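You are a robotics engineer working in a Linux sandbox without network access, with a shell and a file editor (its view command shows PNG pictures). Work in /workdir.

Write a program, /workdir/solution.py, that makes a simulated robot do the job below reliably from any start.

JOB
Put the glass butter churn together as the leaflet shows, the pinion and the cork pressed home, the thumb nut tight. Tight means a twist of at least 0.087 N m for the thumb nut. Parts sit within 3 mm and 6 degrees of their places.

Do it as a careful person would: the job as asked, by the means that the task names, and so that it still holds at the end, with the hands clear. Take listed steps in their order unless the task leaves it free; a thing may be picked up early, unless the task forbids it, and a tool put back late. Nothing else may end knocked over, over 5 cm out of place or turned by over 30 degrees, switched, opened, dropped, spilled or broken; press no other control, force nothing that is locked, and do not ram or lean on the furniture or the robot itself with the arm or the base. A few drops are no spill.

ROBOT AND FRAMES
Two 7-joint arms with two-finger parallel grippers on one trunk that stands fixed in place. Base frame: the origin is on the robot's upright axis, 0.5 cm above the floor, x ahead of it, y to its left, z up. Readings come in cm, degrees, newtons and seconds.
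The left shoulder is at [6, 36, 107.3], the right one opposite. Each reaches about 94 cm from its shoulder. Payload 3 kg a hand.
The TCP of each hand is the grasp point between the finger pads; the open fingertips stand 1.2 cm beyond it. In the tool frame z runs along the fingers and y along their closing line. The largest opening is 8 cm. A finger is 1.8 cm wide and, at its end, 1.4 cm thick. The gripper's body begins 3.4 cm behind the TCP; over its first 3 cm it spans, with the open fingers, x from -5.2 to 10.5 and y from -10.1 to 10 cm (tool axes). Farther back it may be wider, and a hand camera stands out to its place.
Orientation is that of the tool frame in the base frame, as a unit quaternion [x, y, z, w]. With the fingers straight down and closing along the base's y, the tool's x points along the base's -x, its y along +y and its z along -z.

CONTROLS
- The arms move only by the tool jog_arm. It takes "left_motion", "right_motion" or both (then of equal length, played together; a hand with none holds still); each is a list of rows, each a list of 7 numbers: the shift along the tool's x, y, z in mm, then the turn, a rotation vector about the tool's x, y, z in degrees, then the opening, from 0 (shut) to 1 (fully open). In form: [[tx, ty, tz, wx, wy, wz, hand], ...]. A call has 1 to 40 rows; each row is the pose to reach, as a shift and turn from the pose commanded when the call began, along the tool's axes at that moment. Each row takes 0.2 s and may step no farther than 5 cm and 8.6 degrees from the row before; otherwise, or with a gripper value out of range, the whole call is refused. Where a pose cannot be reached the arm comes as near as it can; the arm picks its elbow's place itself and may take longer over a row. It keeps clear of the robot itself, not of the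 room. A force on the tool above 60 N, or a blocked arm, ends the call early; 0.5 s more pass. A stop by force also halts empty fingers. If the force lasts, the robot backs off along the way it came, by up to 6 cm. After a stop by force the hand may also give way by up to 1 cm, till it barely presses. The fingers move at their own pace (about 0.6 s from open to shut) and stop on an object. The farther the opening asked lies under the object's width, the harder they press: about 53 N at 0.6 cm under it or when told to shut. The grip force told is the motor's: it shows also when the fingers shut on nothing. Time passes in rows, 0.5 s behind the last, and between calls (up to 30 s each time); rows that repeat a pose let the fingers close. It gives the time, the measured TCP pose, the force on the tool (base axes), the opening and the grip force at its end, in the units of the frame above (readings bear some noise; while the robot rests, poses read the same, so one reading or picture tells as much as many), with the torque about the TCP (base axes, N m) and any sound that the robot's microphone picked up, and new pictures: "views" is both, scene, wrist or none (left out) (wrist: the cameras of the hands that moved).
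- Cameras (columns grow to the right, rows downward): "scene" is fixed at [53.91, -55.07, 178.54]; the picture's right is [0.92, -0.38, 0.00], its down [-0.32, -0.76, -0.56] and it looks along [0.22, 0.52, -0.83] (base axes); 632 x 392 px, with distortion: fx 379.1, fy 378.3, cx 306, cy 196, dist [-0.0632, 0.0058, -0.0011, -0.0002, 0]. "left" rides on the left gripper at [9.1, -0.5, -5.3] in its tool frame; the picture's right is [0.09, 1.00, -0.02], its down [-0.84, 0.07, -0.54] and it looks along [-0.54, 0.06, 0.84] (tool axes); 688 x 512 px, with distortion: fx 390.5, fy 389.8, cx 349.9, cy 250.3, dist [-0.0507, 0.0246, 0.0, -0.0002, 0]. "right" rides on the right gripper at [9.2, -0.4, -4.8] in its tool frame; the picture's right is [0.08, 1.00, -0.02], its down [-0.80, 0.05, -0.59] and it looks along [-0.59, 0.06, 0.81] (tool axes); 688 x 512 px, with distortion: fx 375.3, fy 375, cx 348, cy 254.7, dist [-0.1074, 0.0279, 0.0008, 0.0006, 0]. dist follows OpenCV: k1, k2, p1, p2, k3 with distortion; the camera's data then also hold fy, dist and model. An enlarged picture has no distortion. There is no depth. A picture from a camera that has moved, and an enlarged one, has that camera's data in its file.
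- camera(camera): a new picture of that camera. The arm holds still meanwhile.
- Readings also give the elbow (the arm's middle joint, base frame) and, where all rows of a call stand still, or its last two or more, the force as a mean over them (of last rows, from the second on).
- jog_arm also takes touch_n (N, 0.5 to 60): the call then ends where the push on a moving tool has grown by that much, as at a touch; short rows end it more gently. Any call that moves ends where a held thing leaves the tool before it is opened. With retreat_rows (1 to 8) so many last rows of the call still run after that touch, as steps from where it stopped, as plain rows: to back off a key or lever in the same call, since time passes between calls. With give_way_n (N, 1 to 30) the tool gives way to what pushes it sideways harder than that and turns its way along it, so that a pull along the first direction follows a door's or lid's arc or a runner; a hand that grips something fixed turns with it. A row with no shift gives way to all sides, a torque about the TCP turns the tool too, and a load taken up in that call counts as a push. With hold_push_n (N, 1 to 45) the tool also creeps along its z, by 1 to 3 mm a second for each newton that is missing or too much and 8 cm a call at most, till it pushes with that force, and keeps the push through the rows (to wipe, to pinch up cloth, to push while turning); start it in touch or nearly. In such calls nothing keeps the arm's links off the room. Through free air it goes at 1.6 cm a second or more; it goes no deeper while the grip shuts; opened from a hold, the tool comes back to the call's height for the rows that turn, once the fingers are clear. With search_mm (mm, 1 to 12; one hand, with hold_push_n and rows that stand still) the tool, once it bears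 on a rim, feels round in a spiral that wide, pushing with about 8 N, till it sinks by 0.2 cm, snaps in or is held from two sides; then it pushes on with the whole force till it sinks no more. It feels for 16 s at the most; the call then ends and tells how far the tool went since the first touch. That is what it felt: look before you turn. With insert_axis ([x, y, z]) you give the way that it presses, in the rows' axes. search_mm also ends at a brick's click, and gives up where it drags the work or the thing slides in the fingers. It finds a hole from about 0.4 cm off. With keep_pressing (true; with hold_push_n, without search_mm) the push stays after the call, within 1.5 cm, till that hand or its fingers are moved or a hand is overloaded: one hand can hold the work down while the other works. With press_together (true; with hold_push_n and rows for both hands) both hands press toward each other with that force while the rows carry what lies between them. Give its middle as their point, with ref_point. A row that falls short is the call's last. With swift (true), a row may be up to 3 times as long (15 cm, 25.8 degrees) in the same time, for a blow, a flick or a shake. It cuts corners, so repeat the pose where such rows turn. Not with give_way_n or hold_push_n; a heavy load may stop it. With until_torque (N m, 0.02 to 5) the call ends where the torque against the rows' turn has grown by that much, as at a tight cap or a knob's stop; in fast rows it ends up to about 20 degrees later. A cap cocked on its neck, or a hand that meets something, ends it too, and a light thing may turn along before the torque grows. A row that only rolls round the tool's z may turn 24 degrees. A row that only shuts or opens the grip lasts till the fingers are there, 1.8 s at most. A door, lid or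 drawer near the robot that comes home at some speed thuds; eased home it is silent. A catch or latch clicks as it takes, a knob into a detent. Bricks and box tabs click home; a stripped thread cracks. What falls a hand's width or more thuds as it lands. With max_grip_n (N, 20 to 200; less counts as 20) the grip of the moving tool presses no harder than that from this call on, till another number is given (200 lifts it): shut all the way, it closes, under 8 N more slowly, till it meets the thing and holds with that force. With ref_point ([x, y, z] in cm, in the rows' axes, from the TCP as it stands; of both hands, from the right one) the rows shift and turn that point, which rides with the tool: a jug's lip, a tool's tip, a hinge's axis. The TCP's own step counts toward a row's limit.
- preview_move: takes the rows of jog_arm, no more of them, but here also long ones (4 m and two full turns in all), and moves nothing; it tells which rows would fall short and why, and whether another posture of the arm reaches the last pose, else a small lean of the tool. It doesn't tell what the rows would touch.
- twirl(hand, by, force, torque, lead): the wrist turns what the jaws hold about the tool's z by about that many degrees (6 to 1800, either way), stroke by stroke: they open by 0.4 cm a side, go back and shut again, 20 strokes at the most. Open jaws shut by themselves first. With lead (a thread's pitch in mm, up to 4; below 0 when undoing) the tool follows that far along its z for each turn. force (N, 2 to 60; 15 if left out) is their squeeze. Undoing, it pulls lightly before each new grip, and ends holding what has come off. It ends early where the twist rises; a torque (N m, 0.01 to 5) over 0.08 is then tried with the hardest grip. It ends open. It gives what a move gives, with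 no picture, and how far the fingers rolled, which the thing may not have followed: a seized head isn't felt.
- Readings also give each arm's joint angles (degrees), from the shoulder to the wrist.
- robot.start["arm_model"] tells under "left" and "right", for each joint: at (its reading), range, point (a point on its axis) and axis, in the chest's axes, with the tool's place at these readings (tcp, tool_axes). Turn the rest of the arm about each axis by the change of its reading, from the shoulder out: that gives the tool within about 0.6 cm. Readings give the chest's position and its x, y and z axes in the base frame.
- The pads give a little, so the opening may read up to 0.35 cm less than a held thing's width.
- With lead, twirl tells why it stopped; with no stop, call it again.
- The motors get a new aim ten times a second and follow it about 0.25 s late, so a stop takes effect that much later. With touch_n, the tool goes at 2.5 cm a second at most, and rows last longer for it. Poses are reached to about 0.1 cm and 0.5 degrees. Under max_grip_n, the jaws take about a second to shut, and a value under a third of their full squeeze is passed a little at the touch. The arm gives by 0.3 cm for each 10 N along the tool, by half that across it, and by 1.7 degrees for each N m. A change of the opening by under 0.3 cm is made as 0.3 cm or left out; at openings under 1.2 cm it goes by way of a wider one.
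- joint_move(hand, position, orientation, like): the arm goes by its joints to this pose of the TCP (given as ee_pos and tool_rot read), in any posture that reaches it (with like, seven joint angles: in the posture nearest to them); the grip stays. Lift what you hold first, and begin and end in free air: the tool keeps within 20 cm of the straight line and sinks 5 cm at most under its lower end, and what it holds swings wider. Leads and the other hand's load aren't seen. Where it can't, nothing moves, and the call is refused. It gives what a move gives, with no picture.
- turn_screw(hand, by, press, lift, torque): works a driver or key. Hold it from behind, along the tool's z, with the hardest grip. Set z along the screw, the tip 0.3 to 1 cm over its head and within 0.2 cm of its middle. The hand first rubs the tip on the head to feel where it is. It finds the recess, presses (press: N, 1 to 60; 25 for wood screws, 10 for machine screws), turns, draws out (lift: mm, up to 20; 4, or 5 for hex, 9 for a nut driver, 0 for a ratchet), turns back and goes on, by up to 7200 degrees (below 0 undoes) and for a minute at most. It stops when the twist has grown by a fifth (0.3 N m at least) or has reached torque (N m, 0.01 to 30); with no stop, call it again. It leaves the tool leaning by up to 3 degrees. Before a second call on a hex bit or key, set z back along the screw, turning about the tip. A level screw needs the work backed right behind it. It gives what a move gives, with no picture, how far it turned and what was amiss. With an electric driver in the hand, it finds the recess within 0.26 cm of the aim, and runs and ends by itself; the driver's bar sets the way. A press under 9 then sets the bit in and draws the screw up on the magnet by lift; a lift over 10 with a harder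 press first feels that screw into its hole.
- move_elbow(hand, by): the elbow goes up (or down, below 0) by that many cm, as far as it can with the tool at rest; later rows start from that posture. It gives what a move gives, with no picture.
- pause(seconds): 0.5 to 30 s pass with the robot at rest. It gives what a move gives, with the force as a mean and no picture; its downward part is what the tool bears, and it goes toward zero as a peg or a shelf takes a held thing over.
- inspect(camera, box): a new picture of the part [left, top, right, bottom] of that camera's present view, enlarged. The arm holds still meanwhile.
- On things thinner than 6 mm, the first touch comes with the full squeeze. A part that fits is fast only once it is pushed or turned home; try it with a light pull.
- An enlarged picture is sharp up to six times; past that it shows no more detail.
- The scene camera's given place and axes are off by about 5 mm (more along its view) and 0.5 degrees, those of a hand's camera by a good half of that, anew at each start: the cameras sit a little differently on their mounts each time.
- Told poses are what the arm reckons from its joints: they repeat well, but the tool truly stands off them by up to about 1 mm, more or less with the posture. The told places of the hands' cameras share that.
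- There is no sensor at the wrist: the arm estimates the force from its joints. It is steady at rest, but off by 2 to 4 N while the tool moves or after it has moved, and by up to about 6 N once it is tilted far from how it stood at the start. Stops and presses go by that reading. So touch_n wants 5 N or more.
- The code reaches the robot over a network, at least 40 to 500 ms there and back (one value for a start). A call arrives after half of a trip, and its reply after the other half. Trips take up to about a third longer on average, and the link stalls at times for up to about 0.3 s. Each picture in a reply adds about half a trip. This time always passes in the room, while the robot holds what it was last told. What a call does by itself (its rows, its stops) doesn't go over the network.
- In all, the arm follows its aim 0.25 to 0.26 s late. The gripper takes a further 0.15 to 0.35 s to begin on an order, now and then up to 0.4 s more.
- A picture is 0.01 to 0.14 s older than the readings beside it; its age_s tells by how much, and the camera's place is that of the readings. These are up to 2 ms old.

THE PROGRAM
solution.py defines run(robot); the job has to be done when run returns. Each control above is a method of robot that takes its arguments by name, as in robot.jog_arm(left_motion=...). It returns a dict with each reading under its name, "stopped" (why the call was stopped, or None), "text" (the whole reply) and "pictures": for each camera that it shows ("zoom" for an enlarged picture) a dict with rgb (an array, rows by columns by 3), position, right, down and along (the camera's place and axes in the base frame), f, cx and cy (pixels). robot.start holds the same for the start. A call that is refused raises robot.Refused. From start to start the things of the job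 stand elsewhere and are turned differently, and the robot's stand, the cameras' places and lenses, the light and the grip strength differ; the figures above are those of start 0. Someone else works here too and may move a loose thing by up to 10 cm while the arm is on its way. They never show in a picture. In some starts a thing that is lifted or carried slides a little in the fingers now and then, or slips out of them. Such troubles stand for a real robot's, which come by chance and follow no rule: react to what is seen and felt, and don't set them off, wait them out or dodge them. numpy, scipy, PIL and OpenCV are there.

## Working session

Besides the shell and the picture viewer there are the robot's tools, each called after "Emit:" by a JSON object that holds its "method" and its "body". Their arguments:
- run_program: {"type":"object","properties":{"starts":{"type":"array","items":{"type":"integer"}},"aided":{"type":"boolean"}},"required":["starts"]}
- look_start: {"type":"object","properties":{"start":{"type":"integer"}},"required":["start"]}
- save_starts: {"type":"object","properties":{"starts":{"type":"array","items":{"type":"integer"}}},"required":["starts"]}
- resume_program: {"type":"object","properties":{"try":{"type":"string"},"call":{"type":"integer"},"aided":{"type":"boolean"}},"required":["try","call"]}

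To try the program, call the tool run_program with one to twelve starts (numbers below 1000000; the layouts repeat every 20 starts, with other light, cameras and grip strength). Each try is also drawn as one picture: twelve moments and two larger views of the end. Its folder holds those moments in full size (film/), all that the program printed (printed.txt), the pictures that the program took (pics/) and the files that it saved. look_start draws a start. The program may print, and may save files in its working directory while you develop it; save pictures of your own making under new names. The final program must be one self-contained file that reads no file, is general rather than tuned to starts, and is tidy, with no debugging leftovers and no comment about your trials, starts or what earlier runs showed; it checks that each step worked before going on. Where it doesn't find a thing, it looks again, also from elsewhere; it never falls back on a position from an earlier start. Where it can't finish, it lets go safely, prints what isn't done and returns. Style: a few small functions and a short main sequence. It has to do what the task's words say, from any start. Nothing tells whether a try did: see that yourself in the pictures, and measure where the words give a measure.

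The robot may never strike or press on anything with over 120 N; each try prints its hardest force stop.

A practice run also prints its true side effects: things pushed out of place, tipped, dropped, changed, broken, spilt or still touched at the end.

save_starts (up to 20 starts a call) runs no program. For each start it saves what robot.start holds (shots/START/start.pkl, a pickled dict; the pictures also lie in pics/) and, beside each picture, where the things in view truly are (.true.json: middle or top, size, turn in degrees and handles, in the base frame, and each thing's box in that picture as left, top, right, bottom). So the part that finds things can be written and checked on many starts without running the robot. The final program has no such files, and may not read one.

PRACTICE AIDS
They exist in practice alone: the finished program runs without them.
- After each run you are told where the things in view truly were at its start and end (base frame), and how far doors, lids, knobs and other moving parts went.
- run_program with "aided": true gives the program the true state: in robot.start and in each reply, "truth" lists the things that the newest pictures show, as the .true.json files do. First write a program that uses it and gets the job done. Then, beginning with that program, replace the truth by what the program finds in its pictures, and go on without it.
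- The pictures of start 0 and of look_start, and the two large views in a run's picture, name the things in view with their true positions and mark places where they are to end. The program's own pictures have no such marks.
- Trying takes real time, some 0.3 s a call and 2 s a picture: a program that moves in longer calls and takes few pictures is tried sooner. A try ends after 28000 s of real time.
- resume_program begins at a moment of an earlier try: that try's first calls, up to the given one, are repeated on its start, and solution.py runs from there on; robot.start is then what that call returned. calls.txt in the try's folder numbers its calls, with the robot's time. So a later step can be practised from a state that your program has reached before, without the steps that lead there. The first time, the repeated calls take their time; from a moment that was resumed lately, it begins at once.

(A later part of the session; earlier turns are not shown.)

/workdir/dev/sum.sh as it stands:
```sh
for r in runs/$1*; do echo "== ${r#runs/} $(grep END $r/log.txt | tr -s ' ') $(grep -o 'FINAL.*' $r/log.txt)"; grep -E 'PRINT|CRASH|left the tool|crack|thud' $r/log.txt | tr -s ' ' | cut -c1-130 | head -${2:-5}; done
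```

Emit:
{"method": "run_program", "body": {"starts": [105,115,116,117,118,119,120,121,122,123,124,125], "aided": true}}

```text
start 105: the program ran to its end; ended at 789 s after 571 calls; force stops 0; side effects: none; picture: runs/045_start105/film.png
truly, at the start (base frame, cm): butter churn jar middle [70.0, 9.9, 103.2], turned -34.0 degrees; churn paddle middle [69.8, 50.2, 106.1], turned -3.0 degrees; churn lid middle [65.9, 32.9, 100.3], turned -1.0 degrees; crank wheel middle [69.6, -19.1, 101.8], turned 153.0 degrees; steel washer middle [73.6, -29.0, 98.5], turned 3.0 degrees; cork bung middle [72.4, -7.8, 98.6], turned -25.0 degrees; brass pinion middle [60.7, -9.3, 98.2], turned -42.0 degrees; thumb nut middle [64.7, -28.2, 98.1], turned 134.0 degrees; churn lid board middle [67.5, 40.0, 98.0], turned -93.0 degrees; breakfast bowl middle [89.2, 31.4, 99.7], turned 3.0 degrees; churn gear board middle [67.4, -19.3, 97.2], turned -87.0 degrees
truly, at the end (base frame, cm): butter churn jar middle [70.0, 11.7, 103.2], turned -46.0 degrees; churn paddle middle [70.0, 11.7, 106.1], turned -50.0 degrees; churn lid middle [70.1, 11.8, 112.5], turned -29.0 degrees; crank wheel middle [74.4, 9.5, 116.3], turned -23.0 degrees; cork bung middle [67.2, 13.4, 111.6], turned -70.0 degrees; brass pinion middle [70.0, 11.7, 113.8], turned -44.0 degrees; thumb nut middle [74.3, 9.4, 115.5], turned -154.0 degrees; churn lid board middle [67.5, 40.0, 98.0], turned -93.0 degrees; churn gear board middle [67.4, -19.3, 97.2], turned -87.0 degrees; lettuce heart middle [86.4, 63.0, 98.9], turned 4.0 degrees; breakfast bowl middle [89.2, 31.4, 99.7], turned 3.0 degrees; salad tray middle [86.3, 68.5, 97.0], turned -87.0 degrees; lettuce heart middle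 [85.9, 72.3, 99.2], turned 2.0 degrees; apple ring middle [89.7, -19.8, 96.5], turned 3.0 degrees
truly, parts that move: linen unit top drawer slides from 0 (shut) to 639 (open) mm: 0 at the start, 0 to 0 on the way, 0 at the end; kitchen scale tare button slides from 0 (shut) to 2 (open) mm: -0 at the start, -0 to -0 on the way, -0 at the end; salad spinner crank turns from 0 (shut) to 360 (open) degrees: -0 at the start, -0 to -0 on the way, -0 at the end; larder cupboard drawer slides from 0 (shut) to 639 (open) mm: 0 at the start, 0 to 0 on the way, 0 at the end; fruit dryer heat dial turns from 0 (shut) to 210 (open) degrees: 0 at the start, 0 to 0 on the way, 0 at the end; fruit dryer bottom tray slides from 0 (shut) to 193 (open) mm: 0 at the start, 0 to 0 on the way, 0 at the end; fruit dryer middle tray slides from 0 (shut) to 193 (open) mm: 0 at the start, 0 to 0 on the way, 0 at the end; fruit dryer top tray slides from 0 (shut) to 193 (open) mm: 0 at the start, 0 to 0 on the way, 0 at the end

start 115: the program ran to its end; ended at 983 s after 594 calls; force stops 0; side effects: none; picture: runs/045_start115/film.png
truly, at the start (base frame, cm): butter churn jar middle [67.2, 14.2, 102.6], turned -99.0 degrees; churn paddle middle [67.3, 54.7, 105.4], turned 119.0 degrees; churn lid middle [66.2, 39.7, 99.7], turned 61.0 degrees; crank wheel middle [74.3, -12.3, 101.2], turned 153.0 degrees; steel washer middle [78.1, -22.3, 97.8], turned 5.0 degrees; cork bung middle [77.2, -1.1, 98.0], turned -129.0 degrees; brass pinion middle [67.8, -2.8, 97.6], turned 96.0 degrees; thumb nut middle [68.2, -19.7, 97.5], turned 171.0 degrees; churn gear board middle [72.2, -12.5, 96.6], turned -87.0 degrees; churn lid board middle [65.8, 48.1, 97.3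], turned -83.0 degrees
truly, at the end (base frame, cm): butter churn jar middle [66.5, 16.4, 102.6], turned -118.0 degrees; churn paddle middle [66.5, 16.4, 105.4], turned 64.0 degrees; churn lid middle [66.6, 16.5, 111.8], turned -26.0 degrees; crank wheel middle [71.0, 14.4, 115.5], turned -8.0 degrees; cork bung middle [63.6, 18.0, 110.9], turned -173.0 degrees; brass pinion middle [66.5, 16.4, 113.1], turned 97.0 degrees; thumb nut middle [70.8, 14.4, 114.8], turned -84.0 degrees; churn lid board middle [65.8, 48.1, 97.3], turned -83.0 degrees; churn gear board middle [72.2, -12.5, 96.6], turned -87.0 degrees; breakfast bowl middle [88.7, 38.2, 99.4], turned 7.0 degrees; lettuce heart middle [83.8, 69.7, 98.2], turned 7.0 degrees
truly, parts that move: linen unit top drawer slides from 0 (shut) to 639 (open) mm: 0 at the start, 0 to 0 on the way, 0 at the end; kitchen scale tare button slides from 0 (shut) to 2 (open) mm: -0 at the start, -0 to -0 on the way, -0 at the end; larder cupboard drawer slides from 0 (shut) to 639 (open) mm: 0 at the start, 0 to 0 on the way, 0 at the end; fruit dryer heat dial turns from 0 (shut) to 210 (open) degrees: 0 at the start, 0 to 0 on the way, 0 at the end; fruit dryer bottom tray slides from 0 (shut) to 167 (open) mm: 0 at the start, 0 to 0 on the way, 0 at the end; fruit dryer middle tray slides from 0 (shut) to 167 (open) mm: 0 at the start, 0 to 0 on the way, 0 at the end; fruit dryer top tray slides from 0 (shut) to 167 (open) mm: 0 at the start, 0 to 0 on the way, 0 at the end

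start 116: the program ran to its end; ended at 790 s after 587 calls; force stops 0; side effects: none; picture: runs/045_start116/film.png
truly, at the start (base frame, cm): butter churn jar middle [67.9, -10.9, 101.8], turned -161.0 degrees; churn paddle middle [73.4, 20.7, 104.7], turned -81.0 degrees; churn lid middle [65.8, 8.5, 99.0], turned -146.0 degrees; crank wheel middle [68.8, -34.2, 100.4], turned 158.0 degrees; steel washer middle [73.1, -42.5, 97.1], turned 8.0 degrees; cork bung middle [70.3, -24.2, 97.3], turned 8.0 degrees; brass pinion middle [62.1, -25.7, 96.8], turned 168.0 degrees; thumb nut middle [64.0, -45.5, 96.8], turned 84.0 degrees; churn lid board middle [70.0, 13.9, 96.6], turned -101.0 degrees; churn gear board middle [67.0, -34.6, 95.9], turned -82.0 degrees
truly, at the end (base frame, cm): butter churn jar middle [68.2, -8.8, 101.8], turned -178.0 degrees; churn paddle middle [68.2, -8.9, 104.7], turned -124.0 degrees; churn lid middle [68.1, -9.0, 111.0], turned -22.0 degrees; crank wheel middle [72.2, -10.6, 114.7], turned -10.0 degrees; cork bung middle [65.4, -7.9, 110.1], turned -39.0 degrees; brass pinion middle [68.1, -8.9, 112.3], turned 162.0 degrees; thumb nut middle [72.0, -10.5, 114.0], turned 57.0 degrees; churn gear board middle [67.0, -34.6, 95.9], turned -82.0 degrees; apple ring middle [84.6, -37.2, 95.2], turned -7.0 degrees; apple ring middle [84.3, -45.1, 95.1], turned -7.0 degrees; apple ring middle [85.0, -29.4, 95.1], turned -7.0 degrees; churn lid board middle [70.0, 13.9, 96.6], turned -102.0 degrees
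truly, parts that move: linen unit top drawer slides from 0 (shut) to 627 (open) mm: 0 at the start, 0 to 0 on the way, 0 at the end; larder cupboard drawer slides from 0 (shut) to 627 (open) mm: 0 at the start, 0 to 0 on the way, 0 at the end; kitchen scale tare button slides from 0 (shut) to 2 (open) mm: -0 at the start, -0 to -0 on the way, -0 at the end; fruit dryer heat dial turns from 0 (shut) to 210 (open) degrees: 0 at the start, 0 to 0 on the way, 0 at the end; fruit dryer bottom tray slides from 0 (shut) to 180 (open) mm: 0 at the start, 0 to 0 on the way, 0 at the end; fruit dryer top tray slides from 0 (shut) to 180 (open) mm: 0 at the start, 0 to 0 on the way, 0 at the end; fruit dryer middle tray slides from 0 (shut) to 180 (open) mm: 0 at the start, 0 to 0 on the way, 0 at the end

start 117: the program ran to its end; ended at 729 s after 523 calls; force stops 0; side effects: none; picture: runs/045_start117/film.png
truly, at the start (base frame, cm): butter churn jar middle [65.4, 3.4, 100.5], turned 19.0 degrees; churn paddle middle [72.6, 30.9, 103.4], turned -76.0 degrees; churn lid middle [67.1, 18.2, 97.6], turned -130.0 degrees; crank wheel middle [64.8, -24.0, 99.1], turned 145.0 degrees; steel washer middle [67.0, -33.1, 95.8], turned -5.0 degrees; cork bung middle [68.7, -14.6, 95.9], turned -5.0 degrees; brass pinion middle [57.9, -14.0, 95.5], turned -114.0 degrees; thumb nut middle [58.7, -32.3, 95.4], turned -41.0 degrees; churn gear board middle [62.9, -23.9, 94.5], turned -95.0 degrees; churn lid board middle [70.0, 23.7, 95.3], turned -96.0 degrees; apple ring middle [84.4, -28.2, 93.7], turned -6.0 degrees; apple ring middle [84.7, -20.4, 93.8], turned -6.0 degrees; apple ring middle [85.0, -12.6, 93.8], turned -6.0 degrees
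truly, at the end (base frame, cm): butter churn jar middle [65.8, 5.6, 100.5], turned 1.0 degrees; churn paddle middle [65.9, 5.6, 103.4], turned -120.0 degrees; churn lid middle [65.9, 5.7, 109.8], turned -33.0 degrees; crank wheel middle [69.6, 3.3, 113.6], turned -19.0 degrees; cork bung middle [63.4, 7.3, 108.9], turned -57.0 degrees; brass pinion middle [65.9, 5.6, 111.2], turned 168.0 degrees; thumb nut middle [69.4, 3.4, 112.9], turned 71.0 degrees; churn gear board middle [62.9, -23.9, 94.5], turned -95.0 degrees; churn lid board middle [70.0, 23.8, 95.3], turned -96.0 degrees; apple ring middle [84.4, -28.2, 93.7], turned -6.0 degrees; apple ring middle [84.7, -20.4, 93.8], turned -6.0 degrees; lettuce heart middle [94.1, 51.9, 96.2], turned -5.0 degrees; apple ring middle [85.0, -12.6, 93.8], turned -6.0 degrees
truly, parts that move: larder cupboard drawer slides from 0 (shut) to 622 (open) mm: 0 at the start, 0 to 0 on the way, 0 at the end; kitchen scale tare button slides from 0 (shut) to 2 (open) mm: -0 at the start, -0 to -0 on the way, -0 at the end; fruit dryer heat dial turns from 0 (shut) to 210 (open) degrees: 0 at the start, 0 to 0 on the way, 0 at the end; fruit dryer top tray slides from 0 (shut) to 172 (open) mm: 0 at the start, 0 to 0 on the way, 0 at the end; fruit dryer middle tray slides from 0 (shut) to 172 (open) mm: 0 at the start, 0 to 0 on the way, 0 at the end; fruit dryer bottom tray slides from 0 (shut) to 172 (open) mm: 0 at the start, 0 to 0 on the way, 0 at the end

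start 118: the program ran to its end; ended at 948 s after 657 calls; force stops 0; side effects: none; picture: runs/045_start118/film.png
truly, at the start (base frame, cm): butter churn jar middle [70.9, 13.2, 89.8], turned -119.0 degrees; churn paddle middle [63.6, 42.6, 92.2], turned 121.0 degrees; churn lid middle [63.5, 31.9, 87.3], turned -25.0 degrees; crank wheel middle [69.5, -15.0, 88.5], turned 143.0 degrees; steel washer middle [71.2, -23.2, 85.7], turned -7.0 degrees; cork bung middle [73.3, -6.6, 85.8], turned 155.0 degrees; brass pinion middle [63.4, -8.0, 85.4], turned -75.0 degrees; thumb nut middle [62.1, -21.2, 85.4], turned -131.0 degrees; churn gear board middle [67.8, -14.8, 84.6], turned -97.0 degrees; churn lid board middle [63.4, 34.7, 85.3], turned -86.0 degrees
truly, at the end (base frame, cm): butter churn jar middle [71.1, 14.8, 89.8], turned -127.0 degrees; churn paddle middle [71.1, 14.8, 92.2], turned 87.0 degrees; churn lid middle [71.1, 14.8, 97.7], turned -20.0 degrees; crank wheel middle [74.7, 13.5, 101.0], turned -19.0 degrees; cork bung middle [68.6, 15.8, 96.9], turned 111.0 degrees; brass pinion middle [71.1, 14.8, 98.9], turned -135.0 degrees; thumb nut middle [74.7, 13.5, 100.3], turned -164.0 degrees; churn lid board middle [63.4, 34.7, 85.3], turned -86.0 degrees; lettuce heart middle [79.6, 58.3, 86.0], turned 5.0 degrees; churn gear board middle [67.8, -14.8, 84.6], turned -97.0 degrees; lettuce heart middle [78.8, 66.3, 86.2], turned 5.0 degrees; salad tray middle [79.3, 62.8, 84.4], turned -84.0 degrees; breakfast bowl middle [83.4, 30.5, 87.2], turned 6.0 degrees; apple ring middle [85.9, -14.3, 84.0], turned 6.0 degrees
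truly, parts that move: salad spinner crank turns from 0 (shut) to 360 (open) degrees: -0 at the start, -0 to -0 on the way, -0 at the end; kitchen scale tare button slides from 0 (shut) to 2 (open) mm: -0 at the start, -0 to -0 on the way, -0 at the end; fruit dryer top tray slides from 0 (shut) to 154 (open) mm: 0 at the start, 0 to 0 on the way, 0 at the end; fruit dryer heat dial turns from 0 (shut) to 210 (open) degrees: 0 at the start, 0 to 0 on the way, 0 at the end; larder cupboard drawer slides from 0 (shut) to 559 (open) mm: 0 at the start, 0 to 0 on the way, 0 at the end; fruit dryer bottom tray slides from 0 (shut) to 154 (open) mm: 0 at the start, 0 to 0 on the way, 0 at the end; fruit dryer middle tray slides from 0 (shut) to 154 (open) mm: 0 at the start, 0 to 0 on the way, 0 at the end

start 119: the program ran to its end; ended at 734 s after 539 calls; force stops 0; side effects: none; picture: runs/045_start119/film.png
truly, at the start (base frame, cm): butter churn jar middle [70.1, -0.8, 98.4], turned 146.0 degrees; churn paddle middle [75.5, 37.7, 101.0], turned -63.0 degrees; churn lid middle [71.3, 20.2, 95.6], turned 64.0 degrees; crank wheel middle [76.0, -28.1, 97.0], turned 150.0 degrees; steel washer middle [79.3, -37.6, 93.9], turned 0.0 degrees; cork bung middle [79.4, -17.5, 94.0], turned 78.0 degrees; brass pinion middle [69.3, -16.4, 93.6], turned -24.0 degrees; thumb nut middle [68.4, -35.5, 93.6], turned -90.0 degrees; churn gear board middle [74.0, -28.1, 92.7], turned -90.0 degrees; apple ring middle [91.1, -23.4, 92.0], turned -2.0 degrees; apple ring middle [91.3, -31.1, 92.0], turned -2.0 degrees
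truly, at the end (base frame, cm): butter churn jar middle [69.7, 1.0, 98.4], turned 135.0 degrees; churn paddle middle [69.7, 1.1, 101.0], turned -105.0 degrees; churn lid middle [69.7, 1.2, 107.0], turned -3.0 degrees; crank wheel middle [74.3, 1.0, 110.6], turned 4.0 degrees; cork bung middle [66.5, 1.3, 106.2], turned 65.0 degrees; brass pinion middle [69.7, 1.1, 108.3], turned -22.0 degrees; thumb nut middle [74.3, 1.0, 109.9], turned -130.0 degrees; churn gear board middle [74.1, -28.1, 92.7], turned -90.0 degrees; churn lid board middle [73.7, 28.2, 93.4], turned -99.0 degrees; apple ring middle [91.3, -31.1, 92.0], turned -2.0 degrees; apple ring middle [91.1, -23.4, 92.0], turned -2.0 degrees; lettuce heart middle [95.1, 48.7, 94.4], turned 0.0 degrees
truly, parts that move: kitchen scale tare button slides from 0 (shut) to 2 (open) mm: -0 at the start, -0 to -0 on the way, -0 at the end; larder cupboard drawer slides from 0 (shut) to 615 (open) mm: 0 at the start, 0 to 0 on the way, 0 at the end; fruit dryer heat dial turns from 0 (shut) to 210 (open) degrees: 0 at the start, 0 to 0 on the way, 0 at the end; fruit dryer bottom tray slides from 0 (shut) to 173 (open) mm: 0 at the start, 0 to 0 on the way, 0 at the end; fruit dryer middle tray slides from 0 (shut) to 173 (open) mm: 0 at the start, 0 to 0 on the way, 0 at the end; fruit dryer top tray slides from 0 (shut) to 173 (open) mm: 0 at the start, 0 to 0 on the way, 0 at the end

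start 120: the program ran to its end; ended at 714 s after 532 calls; force stops 0; side effects: none; picture: runs/045_start120/film.png
truly, at the start (base frame, cm): butter churn jar middle [74.2, -1.8, 89.0], turned -174.0 degrees; churn paddle middle [72.4, 32.0, 91.3], turned 119.0 degrees; churn lid middle [69.7, 22.2, 86.6], turned 137.0 degrees; crank wheel middle [72.2, -27.2, 87.8], turned 147.0 degrees; steel washer middle [74.5, -35.5, 85.1], turned -3.0 degrees; cork bung middle [75.5, -18.4, 85.2], turned -125.0 degrees; brass pinion middle [65.4, -16.7, 84.9], turned 60.0 degrees; thumb nut middle [64.6, -35.7, 84.8], turned 95.0 degrees; churn gear board middle [70.5, -27.1, 84.1], turned -93.0 degrees; churn lid board middle [69.3, 26.1, 84.7], turned -86.0 degrees
truly, at the end (base frame, cm): butter churn jar middle [74.3, -0.3, 89.0], turned 171.0 degrees; churn paddle middle [74.3, -0.3, 91.3], turned 77.0 degrees; churn lid middle [74.3, -0.2, 96.5], turned -13.0 degrees; crank wheel middle [78.1, -1.0, 99.6], turned -13.0 degrees; cork bung middle [71.6, 0.4, 95.8], turned -153.0 degrees; brass pinion middle [74.3, -0.3, 97.6], turned 51.0 degrees; thumb nut middle [78.1, -1.1, 99.0], turned 56.0 degrees; churn gear board middle [70.5, -27.1, 84.1], turned -93.0 degrees; churn lid board middle [69.3, 26.1, 84.7], turned -86.0 degrees; lettuce heart middle [87.2, 51.2, 86.0], turned 1.0 degrees; lettuce heart middle [87.5, 43.6, 85.8], turned 3.0 degrees; salad tray middle [87.5, 48.3, 83.9], turned -89.0 degrees; apple ring middle [88.6, -28.9, 83.5], turned 1.0 degrees; apple ring middle [87.9, -21.9, 83.5], turned 1.0 degrees; apple ring middle [87.3, -15.0, 83.5], turned 1.0 degrees
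truly, parts that move: kitchen scale tare button slides from 0 (shut) to 2 (open) mm: -0 at the start, -0 to -0 on the way, -0 at the end; linen unit second drawer slides from 0 (shut) to 558 (open) mm: 0 at the start, 0 to 0 on the way, 0 at the end; salad spinner crank turns from 0 (shut) to 360 (open) degrees: -0 at the start, -0 to -0 on the way, -0 at the end; salad spinner lid turns from 0 (shut) to 96 (open) degrees: -0 at the start, -0 to -0 on the way, -0 at the end; fruit dryer heat dial turns from 0 (shut) to 210 (open) degrees: 0 at the start, 0 to 0 on the way, 0 at the end; fruit dryer top tray slides from 0 (shut) to 165 (open) mm: 0 at the start, 0 to 0 on the way, 0 at the end; larder cupboard drawer slides from 0 (shut) to 558 (open) mm: 0 at the start, 0 to 0 on the way, 0 at the end; fruit dryer bottom tray slides from 0 (shut) to 165 (open) mm: 0 at the start, 0 to 0 on the way, 0 at the end

start 121: the program ran to its end; ended at 743 s after 534 calls; force stops 0; side effects: none; picture: runs/045_start121/film.png
truly, at the start (base frame, cm): butter churn jar middle [72.4, -10.7, 103.5], turned 59.0 degrees; churn paddle middle [74.7, 30.7, 106.3], turned 137.0 degrees; churn lid middle [69.2, 15.9, 100.6], turned 177.0 degrees; crank wheel middle [70.7, -38.3, 102.1], turned 142.0 degrees; steel washer middle [72.6, -47.9, 98.8], turned -8.0 degrees; cork bung middle [75.2, -28.7, 98.9], turned 153.0 degrees; brass pinion middle [65.3, -30.1, 98.5], turned -171.0 degrees; thumb nut middle [63.2, -48.0, 98.4], turned -80.0 degrees; churn lid board middle [70.4, 23.6, 98.3], turned -93.0 degrees; churn gear board middle [68.8, -38.1, 97.5], turned -98.0 degrees
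truly, at the end (base frame, cm): butter churn jar middle [72.4, -8.8, 103.5], turned 38.0 degrees; churn paddle middle [72.4, -8.8, 106.3], turned 87.0 degrees; churn lid middle [72.5, -8.8, 112.6], turned -11.0 degrees; crank wheel middle [77.0, -9.7, 116.3], turned 0.0 degrees; cork bung middle [69.5, -8.2, 111.7], turned 135.0 degrees; brass pinion middle [72.4, -8.8, 113.9], turned -176.0 degrees; thumb nut middle [76.8, -9.7, 115.6], turned -50.0 degrees; churn gear board middle [68.8, -38.1, 97.5], turned -98.0 degrees; churn lid board middle [70.4, 23.6, 98.3], turned -93.0 degrees; apple ring middle [88.4, -33.9, 96.8], turned -4.0 degrees; apple ring middle [88.3, -42.0, 96.8], turned -4.0 degrees; apple ring middle [88.2, -24.3, 96.8], turned -27.0 degrees; lettuce heart middle [96.2, 50.4, 99.7], turned -5.0 degrees; lettuce heart middle [95.6, 41.8, 99.4], turned -3.0 degrees
truly, parts that move: linen unit top drawer slides from 0 (shut) to 647 (open) mm: 0 at the start, 0 to 0 on the way, 0 at the end; larder cupboard drawer slides from 0 (shut) to 647 (open) mm: 0 at the start, 0 to 0 on the way, 0 at the end; fruit dryer heat dial turns from 0 (shut) to 210 (open) degrees: 0 at the start, 0 to 0 on the way, 0 at the end; fruit dryer bottom tray slides from 0 (shut) to 176 (open) mm: 0 at the start, 0 to 0 on the way, 0 at the end; fruit dryer top tray slides from 0 (shut) to 176 (open) mm: 0 at the start, 0 to 0 on the way, 0 at the end; fruit dryer middle tray slides from 0 (shut) to 176 (open) mm: 0 at the start, 0 to 0 on the way, 0 at the end

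start 122: the program ran to its end; ended at 756 s after 556 calls; force stops 0; side effects: none; picture: runs/045_start122/film.png
truly, at the start (base frame, cm): butter churn jar middle [70.9, -4.0, 103.2], turned 153.0 degrees; churn paddle middle [77.5, 30.5, 106.1], turned -87.0 degrees; churn lid middle [71.7, 17.0, 100.2], turned -3.0 degrees; crank wheel middle [72.1, -28.7, 101.7], turned 153.0 degrees; steel washer middle [76.2, -38.7, 98.2], turned 3.0 degrees; cork bung middle [75.0, -17.2, 98.4], turned -167.0 degrees; brass pinion middle [63.4, -16.2, 97.9], turned 35.0 degrees; thumb nut middle [66.1, -36.0, 97.9], turned 50.0 degrees; churn gear board middle [69.9, -28.8, 96.9], turned -87.0 degrees; churn lid board middle [72.5, 24.6, 97.7], turned -102.0 degrees
truly, at the end (base frame, cm): butter churn jar middle [70.3, -2.7, 103.2], turned 141.0 degrees; churn paddle middle [70.3, -2.6, 106.1], turned -124.0 degrees; churn lid middle [70.4, -2.5, 112.8], turned 4.0 degrees; crank wheel middle [75.4, -2.1, 116.7], turned 13.0 degrees; cork bung middle [67.0, -2.8, 111.8], turned 156.0 degrees; brass pinion middle [70.4, -2.6, 114.2], turned 32.0 degrees; thumb nut middle [75.3, -2.2, 115.9], turned 177.0 degrees; churn gear board middle [69.9, -28.8, 96.9], turned -87.0 degrees; churn lid board middle [72.5, 24.6, 97.7], turned -102.0 degrees; apple ring middle [88.4, -35.1, 96.2], turned -4.0 degrees; apple ring middle [88.4, -27.0, 96.1], turned 176.0 degrees; apple ring middle [88.3, -19.0, 96.1], turned -4.0 degrees; lettuce heart middle [94.7, 48.1, 98.7], turned -2.0 degrees; lettuce heart middle [95.1, 57.5, 98.9], turned -4.0 degrees
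truly, parts that move: kitchen scale tare button slides from 0 (shut) to 2 (open) mm: -0 at the start, -0 to -0 on the way, -0 at the end; larder cupboard drawer slides from 0 (shut) to 644 (open) mm: 0 at the start, 0 to 0 on the way, 0 at the end; fruit dryer heat dial turns from 0 (shut) to 210 (open) degrees: 0 at the start, 0 to 0 on the way, 0 at the end; fruit dryer top tray slides from 0 (shut) to 191 (open) mm: 0 at the start, 0 to 0 on the way, 0 at the end; fruit dryer middle tray slides from 0 (shut) to 191 (open) mm: 0 at the start, 0 to 0 on the way, 0 at the end; fruit dryer bottom tray slides from 0 (shut) to 191 (open) mm: 0 at the start, 0 to 0 on the way, 0 at the end

start 123: the program ran to its end; ended at 905 s after 572 calls; force stops 0; side effects: none; picture: runs/045_start123/film.png
truly, at the start (base frame, cm): butter churn jar middle [75.6, 15.9, 89.8], turned -29.0 degrees; churn paddle middle [83.0, 39.8, 92.4], turned -91.0 degrees; churn lid middle [75.5, 28.1, 87.2], turned 144.0 degrees; crank wheel middle [78.5, -13.4, 88.5], turned 164.0 degrees; steel washer middle [83.0, -20.4, 85.5], turned 14.0 degrees; cork bung middle [79.0, -4.4, 85.6], turned 14.0 degrees; brass pinion middle [72.5, -7.6, 85.2], turned 72.0 degrees; thumb nut middle [72.1, -21.7, 85.2], turned 152.0 degrees; churn lid board middle [79.1, 34.3, 85.0], turned -111.0 degrees
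truly, at the end (base frame, cm): butter churn jar middle [75.8, 17.2, 89.8], turned -42.0 degrees; churn paddle middle [75.8, 17.2, 92.4], turned -124.0 degrees; churn lid middle [75.7, 17.3, 98.3], turned -24.0 degrees; crank wheel middle [79.2, 15.7, 101.7], turned -19.0 degrees; cork bung middle [73.3, 18.3, 97.4], turned -26.0 degrees; brass pinion middle [75.8, 17.2, 99.5], turned 73.0 degrees; thumb nut middle [79.2, 15.8, 101.0], turned 28.0 degrees; churn lid board middle [79.1, 34.3, 85.0], turned -111.0 degrees; churn gear board middle [76.9, -13.9, 84.3], turned -76.0 degrees
truly, parts that move: kitchen scale tare button slides from 0 (shut) to 2 (open) mm: -0 at the start, -0 to -0 on the way, -0 at the end; linen unit top drawer slides from 0 (shut) to 560 (open) mm: 0 at the start, 0 to 0 on the way, 0 at the end; larder cupboard drawer slides from 0 (shut) to 560 (open) mm: 0 at the start, 0 to 0 on the way, 0 at the end; salad spinner crank turns from 0 (shut) to 360 (open) degrees: -0 at the start, -0 to -0 on the way, -0 at the end; fruit dryer heat dial turns from 0 (shut) to 210 (open) degrees: 0 at the start, 0 to 0 on the way, 0 at the end; fruit dryer bottom tray slides from 0 (shut) to 168 (open) mm: 0 at the start, 0 to 0 on the way, 0 at the end; fruit dryer top tray slides from 0 (shut) to 168 (open) mm: 0 at the start, 0 to 0 on the way, 0 at the end; fruit dryer middle tray slides from 0 (shut) to 168 (open) mm: 0 at the start, 0 to 0 on the way, 0 at the end

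start 124: the program ran to its end; ended at 960 s after 539 calls; force stops 0; side effects: none; picture: runs/045_start124/film.png
truly, at the start (base frame, cm): butter churn jar middle [73.7, 1.4, 91.0], turned -18.0 degrees; churn paddle middle [72.2, 28.6, 93.7], turned 87.0 degrees; churn lid middle [68.4, 17.0, 88.4], turned -150.0 degrees; crank wheel middle [73.2, -22.8, 89.7], turned 145.0 degrees; steel washer middle [75.3, -31.2, 86.7], turned -5.0 degrees; cork bung middle [76.7, -14.0, 86.8], turned 43.0 degrees; brass pinion middle [66.3, -12.2, 86.4], turned 133.0 degrees; thumb nut middle [67.5, -28.6, 86.4], turned -39.0 degrees; churn lid board middle [70.5, 24.6, 86.2], turned -93.0 degrees; churn gear board middle [71.4, -22.7, 85.5], turned -95.0 degrees
truly, at the end (base frame, cm): butter churn jar middle [73.5, 3.0, 91.0], turned -35.0 degrees; churn paddle middle [73.5, 2.9, 93.7], turned 48.0 degrees; churn lid middle [73.4, 3.0, 99.5], turned -22.0 degrees; crank wheel middle [77.2, 1.5, 103.0], turned -11.0 degrees; cork bung middle [70.9, 4.0, 98.7], turned 7.0 degrees; brass pinion middle [73.5, 2.9, 100.7], turned 72.0 degrees; thumb nut middle [77.1, 1.5, 102.3], turned 141.0 degrees; churn gear board middle [71.4, -22.7, 85.5], turned -95.0 degrees; churn lid board middle [70.5, 24.6, 86.2], turned -93.0 degrees; lettuce heart middle [90.8, 47.6, 86.9], turned 0.0 degrees; lettuce heart middle [90.7, 55.1, 87.1], turned 0.0 degrees; salad tray middle [90.8, 52.0, 85.3], turned -90.0 degrees; apple ring middle [90.0, -26.0, 84.9], turned 0.0 degrees; apple ring middle [89.5, -19.0, 84.9], turned 0.0 degrees
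truly, parts that move: kitchen scale tare button slides from 0 (shut) to 2 (open) mm: -0 at the start, -0 to -0 on the way, -0 at the end; larder cupboard drawer slides from 0 (shut) to 564 (open) mm: 0 at the start, 0 to 0 on the way, 0 at the end; fruit dryer top tray slides from 0 (shut) to 161 (open) mm: 0 at the start, 0 to 0 on the way, 0 at the end; fruit dryer heat dial turns from 0 (shut) to 210 (open) degrees: 0 at the start, 0 to 0 on the way, 0 at the end; fruit dryer middle tray slides from 0 (shut) to 161 (open) mm: 0 at the start, 0 to 0 on the way, 0 at the end; fruit dryer bottom tray slides from 0 (shut) to 161 (open) mm: 0 at the start, 0 to 0 on the way, 0 at the end

start 125: the program ran to its end; ended at 826 s after 600 calls; force stops 0; side effects: none; picture: runs/045_start125/film.png
truly, at the start (base frame, cm): butter churn jar middle [70.0, 9.9, 103.2], turned -34.0 degrees; churn paddle middle [69.8, 50.1, 106.1], turned -3.0 degrees; churn lid middle [65.9, 32.8, 100.3], turned -1.0 degrees; crank wheel middle [69.5, -19.2, 101.8], turned 153.0 degrees; steel washer middle [73.6, -29.0, 98.5], turned 3.0 degrees; cork bung middle [72.4, -7.9, 98.6], turned -25.0 degrees; brass pinion middle [60.7, -9.3, 98.2], turned -42.0 degrees; thumb nut middle [64.7, -28.3, 98.1], turned 134.0 degrees; churn lid board middle [67.5, 40.0, 98.0], turned -93.0 degrees; churn gear board middle [67.4, -19.3, 97.2], turned -87.0 degrees; breakfast bowl middle [89.2, 31.3, 99.7], turned 3.0 degrees
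truly, at the end (base frame, cm): butter churn jar middle [69.1, 11.2, 103.2], turned -44.0 degrees; churn paddle middle [69.1, 11.2, 106.1], turned -46.0 degrees; churn lid middle [69.1, 11.3, 112.5], turned -6.0 degrees; crank wheel middle [74.0, 10.9, 116.3], turned 5.0 degrees; cork bung middle [65.8, 11.6, 111.6], turned -49.0 degrees; brass pinion middle [69.1, 11.2, 113.8], turned -41.0 degrees; thumb nut middle [73.9, 10.8, 115.5], turned -135.0 degrees; churn lid board middle [67.5, 40.0, 98.0], turned -93.0 degrees; churn gear board middle [67.4, -19.3, 97.2], turned -87.0 degrees; lettuce heart middle [86.4, 62.9, 98.9], turned 4.0 degrees; breakfast bowl middle [89.2, 31.3, 99.7], turned 3.0 degrees; salad tray middle [86.3, 68.5, 97.0], turned -87.0 degrees; lettuce heart middle [85.9, 72.3, 99.2], turned 2.0 degrees; apple ring middle [89.7, -19.8, 96.5], turned 3.0 degrees
truly, parts that move: linen unit top drawer slides from 0 (shut) to 639 (open) mm: 0 at the start, 0 to 0 on the way, 0 at the end; kitchen scale tare button slides from 0 (shut) to 2 (open) mm: -0 at the start, -0 to -0 on the way, -0 at the end; salad spinner crank turns from 0 (shut) to 360 (open) degrees: -0 at the start, -0 to -0 on the way, -0 at the end; larder cupboard drawer slides from 0 (shut) to 639 (open) mm: 0 at the start, 0 to 0 on the way, 0 at the end; fruit dryer heat dial turns from 0 (shut) to 210 (open) degrees: 0 at the start, 0 to 0 on the way, 0 at the end; linen unit second drawer slides from 0 (shut) to 639 (open) mm: 0 at the start, 0 to 0 on the way, 0 at the end; fruit dryer bottom tray slides from 0 (shut) to 193 (open) mm: 0 at the start, 0 to 0 on the way, 0 at the end; fruit dryer middle tray slides from 0 (shut) to 193 (open) mm: 0 at the start, 0 to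 0 on the way, 0 at the end
```

```bash
cd /workdir && bash dev/sum.sh 045 5
```

```text
== 045_start105  788 #571 END cpu 64 pics 148 FINAL pad 0.0/+0.0/0 lid 0.1/+0.0/0 pin 0.1/-0.1/0 whe 0.1/+0.0/0 was 0.0/+0.0/0 nut 0.1/+0.1/0 cor 0.0/+0.0/0
== 045_start115  977 #594 END cpu 68 pics 152 FINAL pad 0.0/+0.0/0 lid 0.1/-0.1/0 pin 0.1/-0.1/0 whe 0.1/-0.1/0 was 0.0/+0.0/0 nut 0.1/-0.0/0 cor 0.0/+0.0/0
== 045_start116  783 #587 END cpu 67 pics 147 FINAL pad 0.1/+0.0/0 lid 0.2/-0.1/0 pin 0.1/-0.1/0 whe 0.2/+0.1/0 was 0.0/+0.1/0 nut 0.1/+0.1/0 cor 0.0/+0.0/0
 118 #95 jog set() row 5 (left hand): the held thing left the tool [ 65.84 8.45 114.77] f [0.2, 0.7, -0.9] gap 0.0
 118 #95 PRINT trouble: the left hand did not arrive: stopped in row 5 (left hand): the held thing left the tool; 
 176 #142 PRINT trouble: the pinion is not where it was
 257 #203 PRINT trouble: the wheel has slid down in the fingers
== 045_start117  728 #523 END cpu 56 pics 126 FINAL pad 0.1/+0.0/0 lid 0.1/-0.1/0 pin 0.1/-0.0/0 whe 0.2/+0.0/0 was 0.0/-0.0/0 nut 0.0/+0.0/0 cor 0.0/+0.0/0
== 045_start118  946 #657 END cpu 69 pics 169 FINAL pad 0.0/-0.0/0 lid 0.0/-0.1/0 pin 0.0/-0.0/0 whe 0.0/+0.1/0 was 0.1/+0.1/0 nut 0.0/+0.1/0 cor 0.1/+0.1/0
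== 045_start119  729 #539 END cpu 57 pics 137 FINAL pad 0.1/-0.0/0 lid 0.2/-0.1/0 pin 0.1/-0.0/0 whe 0.1/+0.0/0 was 0.1/-0.0/0 nut 0.1/+0.1/0 cor 0.1/-0.0/0
== 045_start120  708 #532 END cpu 60 pics 135 FINAL pad 0.0/+0.0/0 lid 0.1/-0.0/0 pin 0.1/-0.1/0 whe 0.1/-0.1/0 was 0.0/-0.0/0 nut 0.0/+0.0/0 cor 0.1/+0.0/0
 34 #31 PRINT trouble: the lid is not where it was
== 045_start121  738 #534 END cpu 54 pics 133 FINAL pad 0.0/-0.1/0 lid 0.1/-0.1/0 pin 0.1/-0.1/0 whe 0.2/+0.1/0 was 0.1/+0.1/0 nut 0.1/+0.0/0 cor 0.0/+0.0/0
== 045_start122  752 #556 END cpu 56 pics 137 FINAL pad 0.1/-0.0/0 lid 0.2/-0.1/0 pin 0.1/-0.1/0 whe 0.1/+0.1/0 was 0.0/+0.0/0 nut 0.0/+0.1/0 cor 0.1/+0.1/0
== 045_start123  903 #572 END cpu 55 pics 129 FINAL pad 0.0/+0.0/0 lid 0.1/-0.1/0 pin 0.1/-0.0/0 whe 0.1/+0.0/0 was 0.0/+0.0/0 nut 0.1/+0.1/0 cor 0.1/+0.0/0
== 045_start124  958 #539 END cpu 58 pics 130 FINAL pad 0.1/+0.0/0 lid 0.1/+0.0/0 pin 0.1/-0.1/0 whe 0.2/+0.0/0 was 0.1/+0.0/0 nut 0.1/+0.0/0 cor 0.0/+0.0/0
== 045_start125  824 #600 END cpu 68 pics 154 FINAL pad 0.0/+0.0/0 lid 0.1/+0.0/0 pin 0.1/-0.1/0 whe 0.2/+0.0/0 was 0.1/+0.0/0 nut 0.0/+0.1/0 cor 0.1/+0.0/0
 39 #33 PRINT trouble: the lid is not where it was
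 157 #129 jog set() row 6 (right hand): the held thing left the tool heard: thud [ 60.63 -9.36 117.56] f [0.5, 1.3, -1.4] gap 0.0
 157 #129 PRINT trouble: the right hand did not arrive: stopped in row 6 (right hand): the held thing left the tool
```

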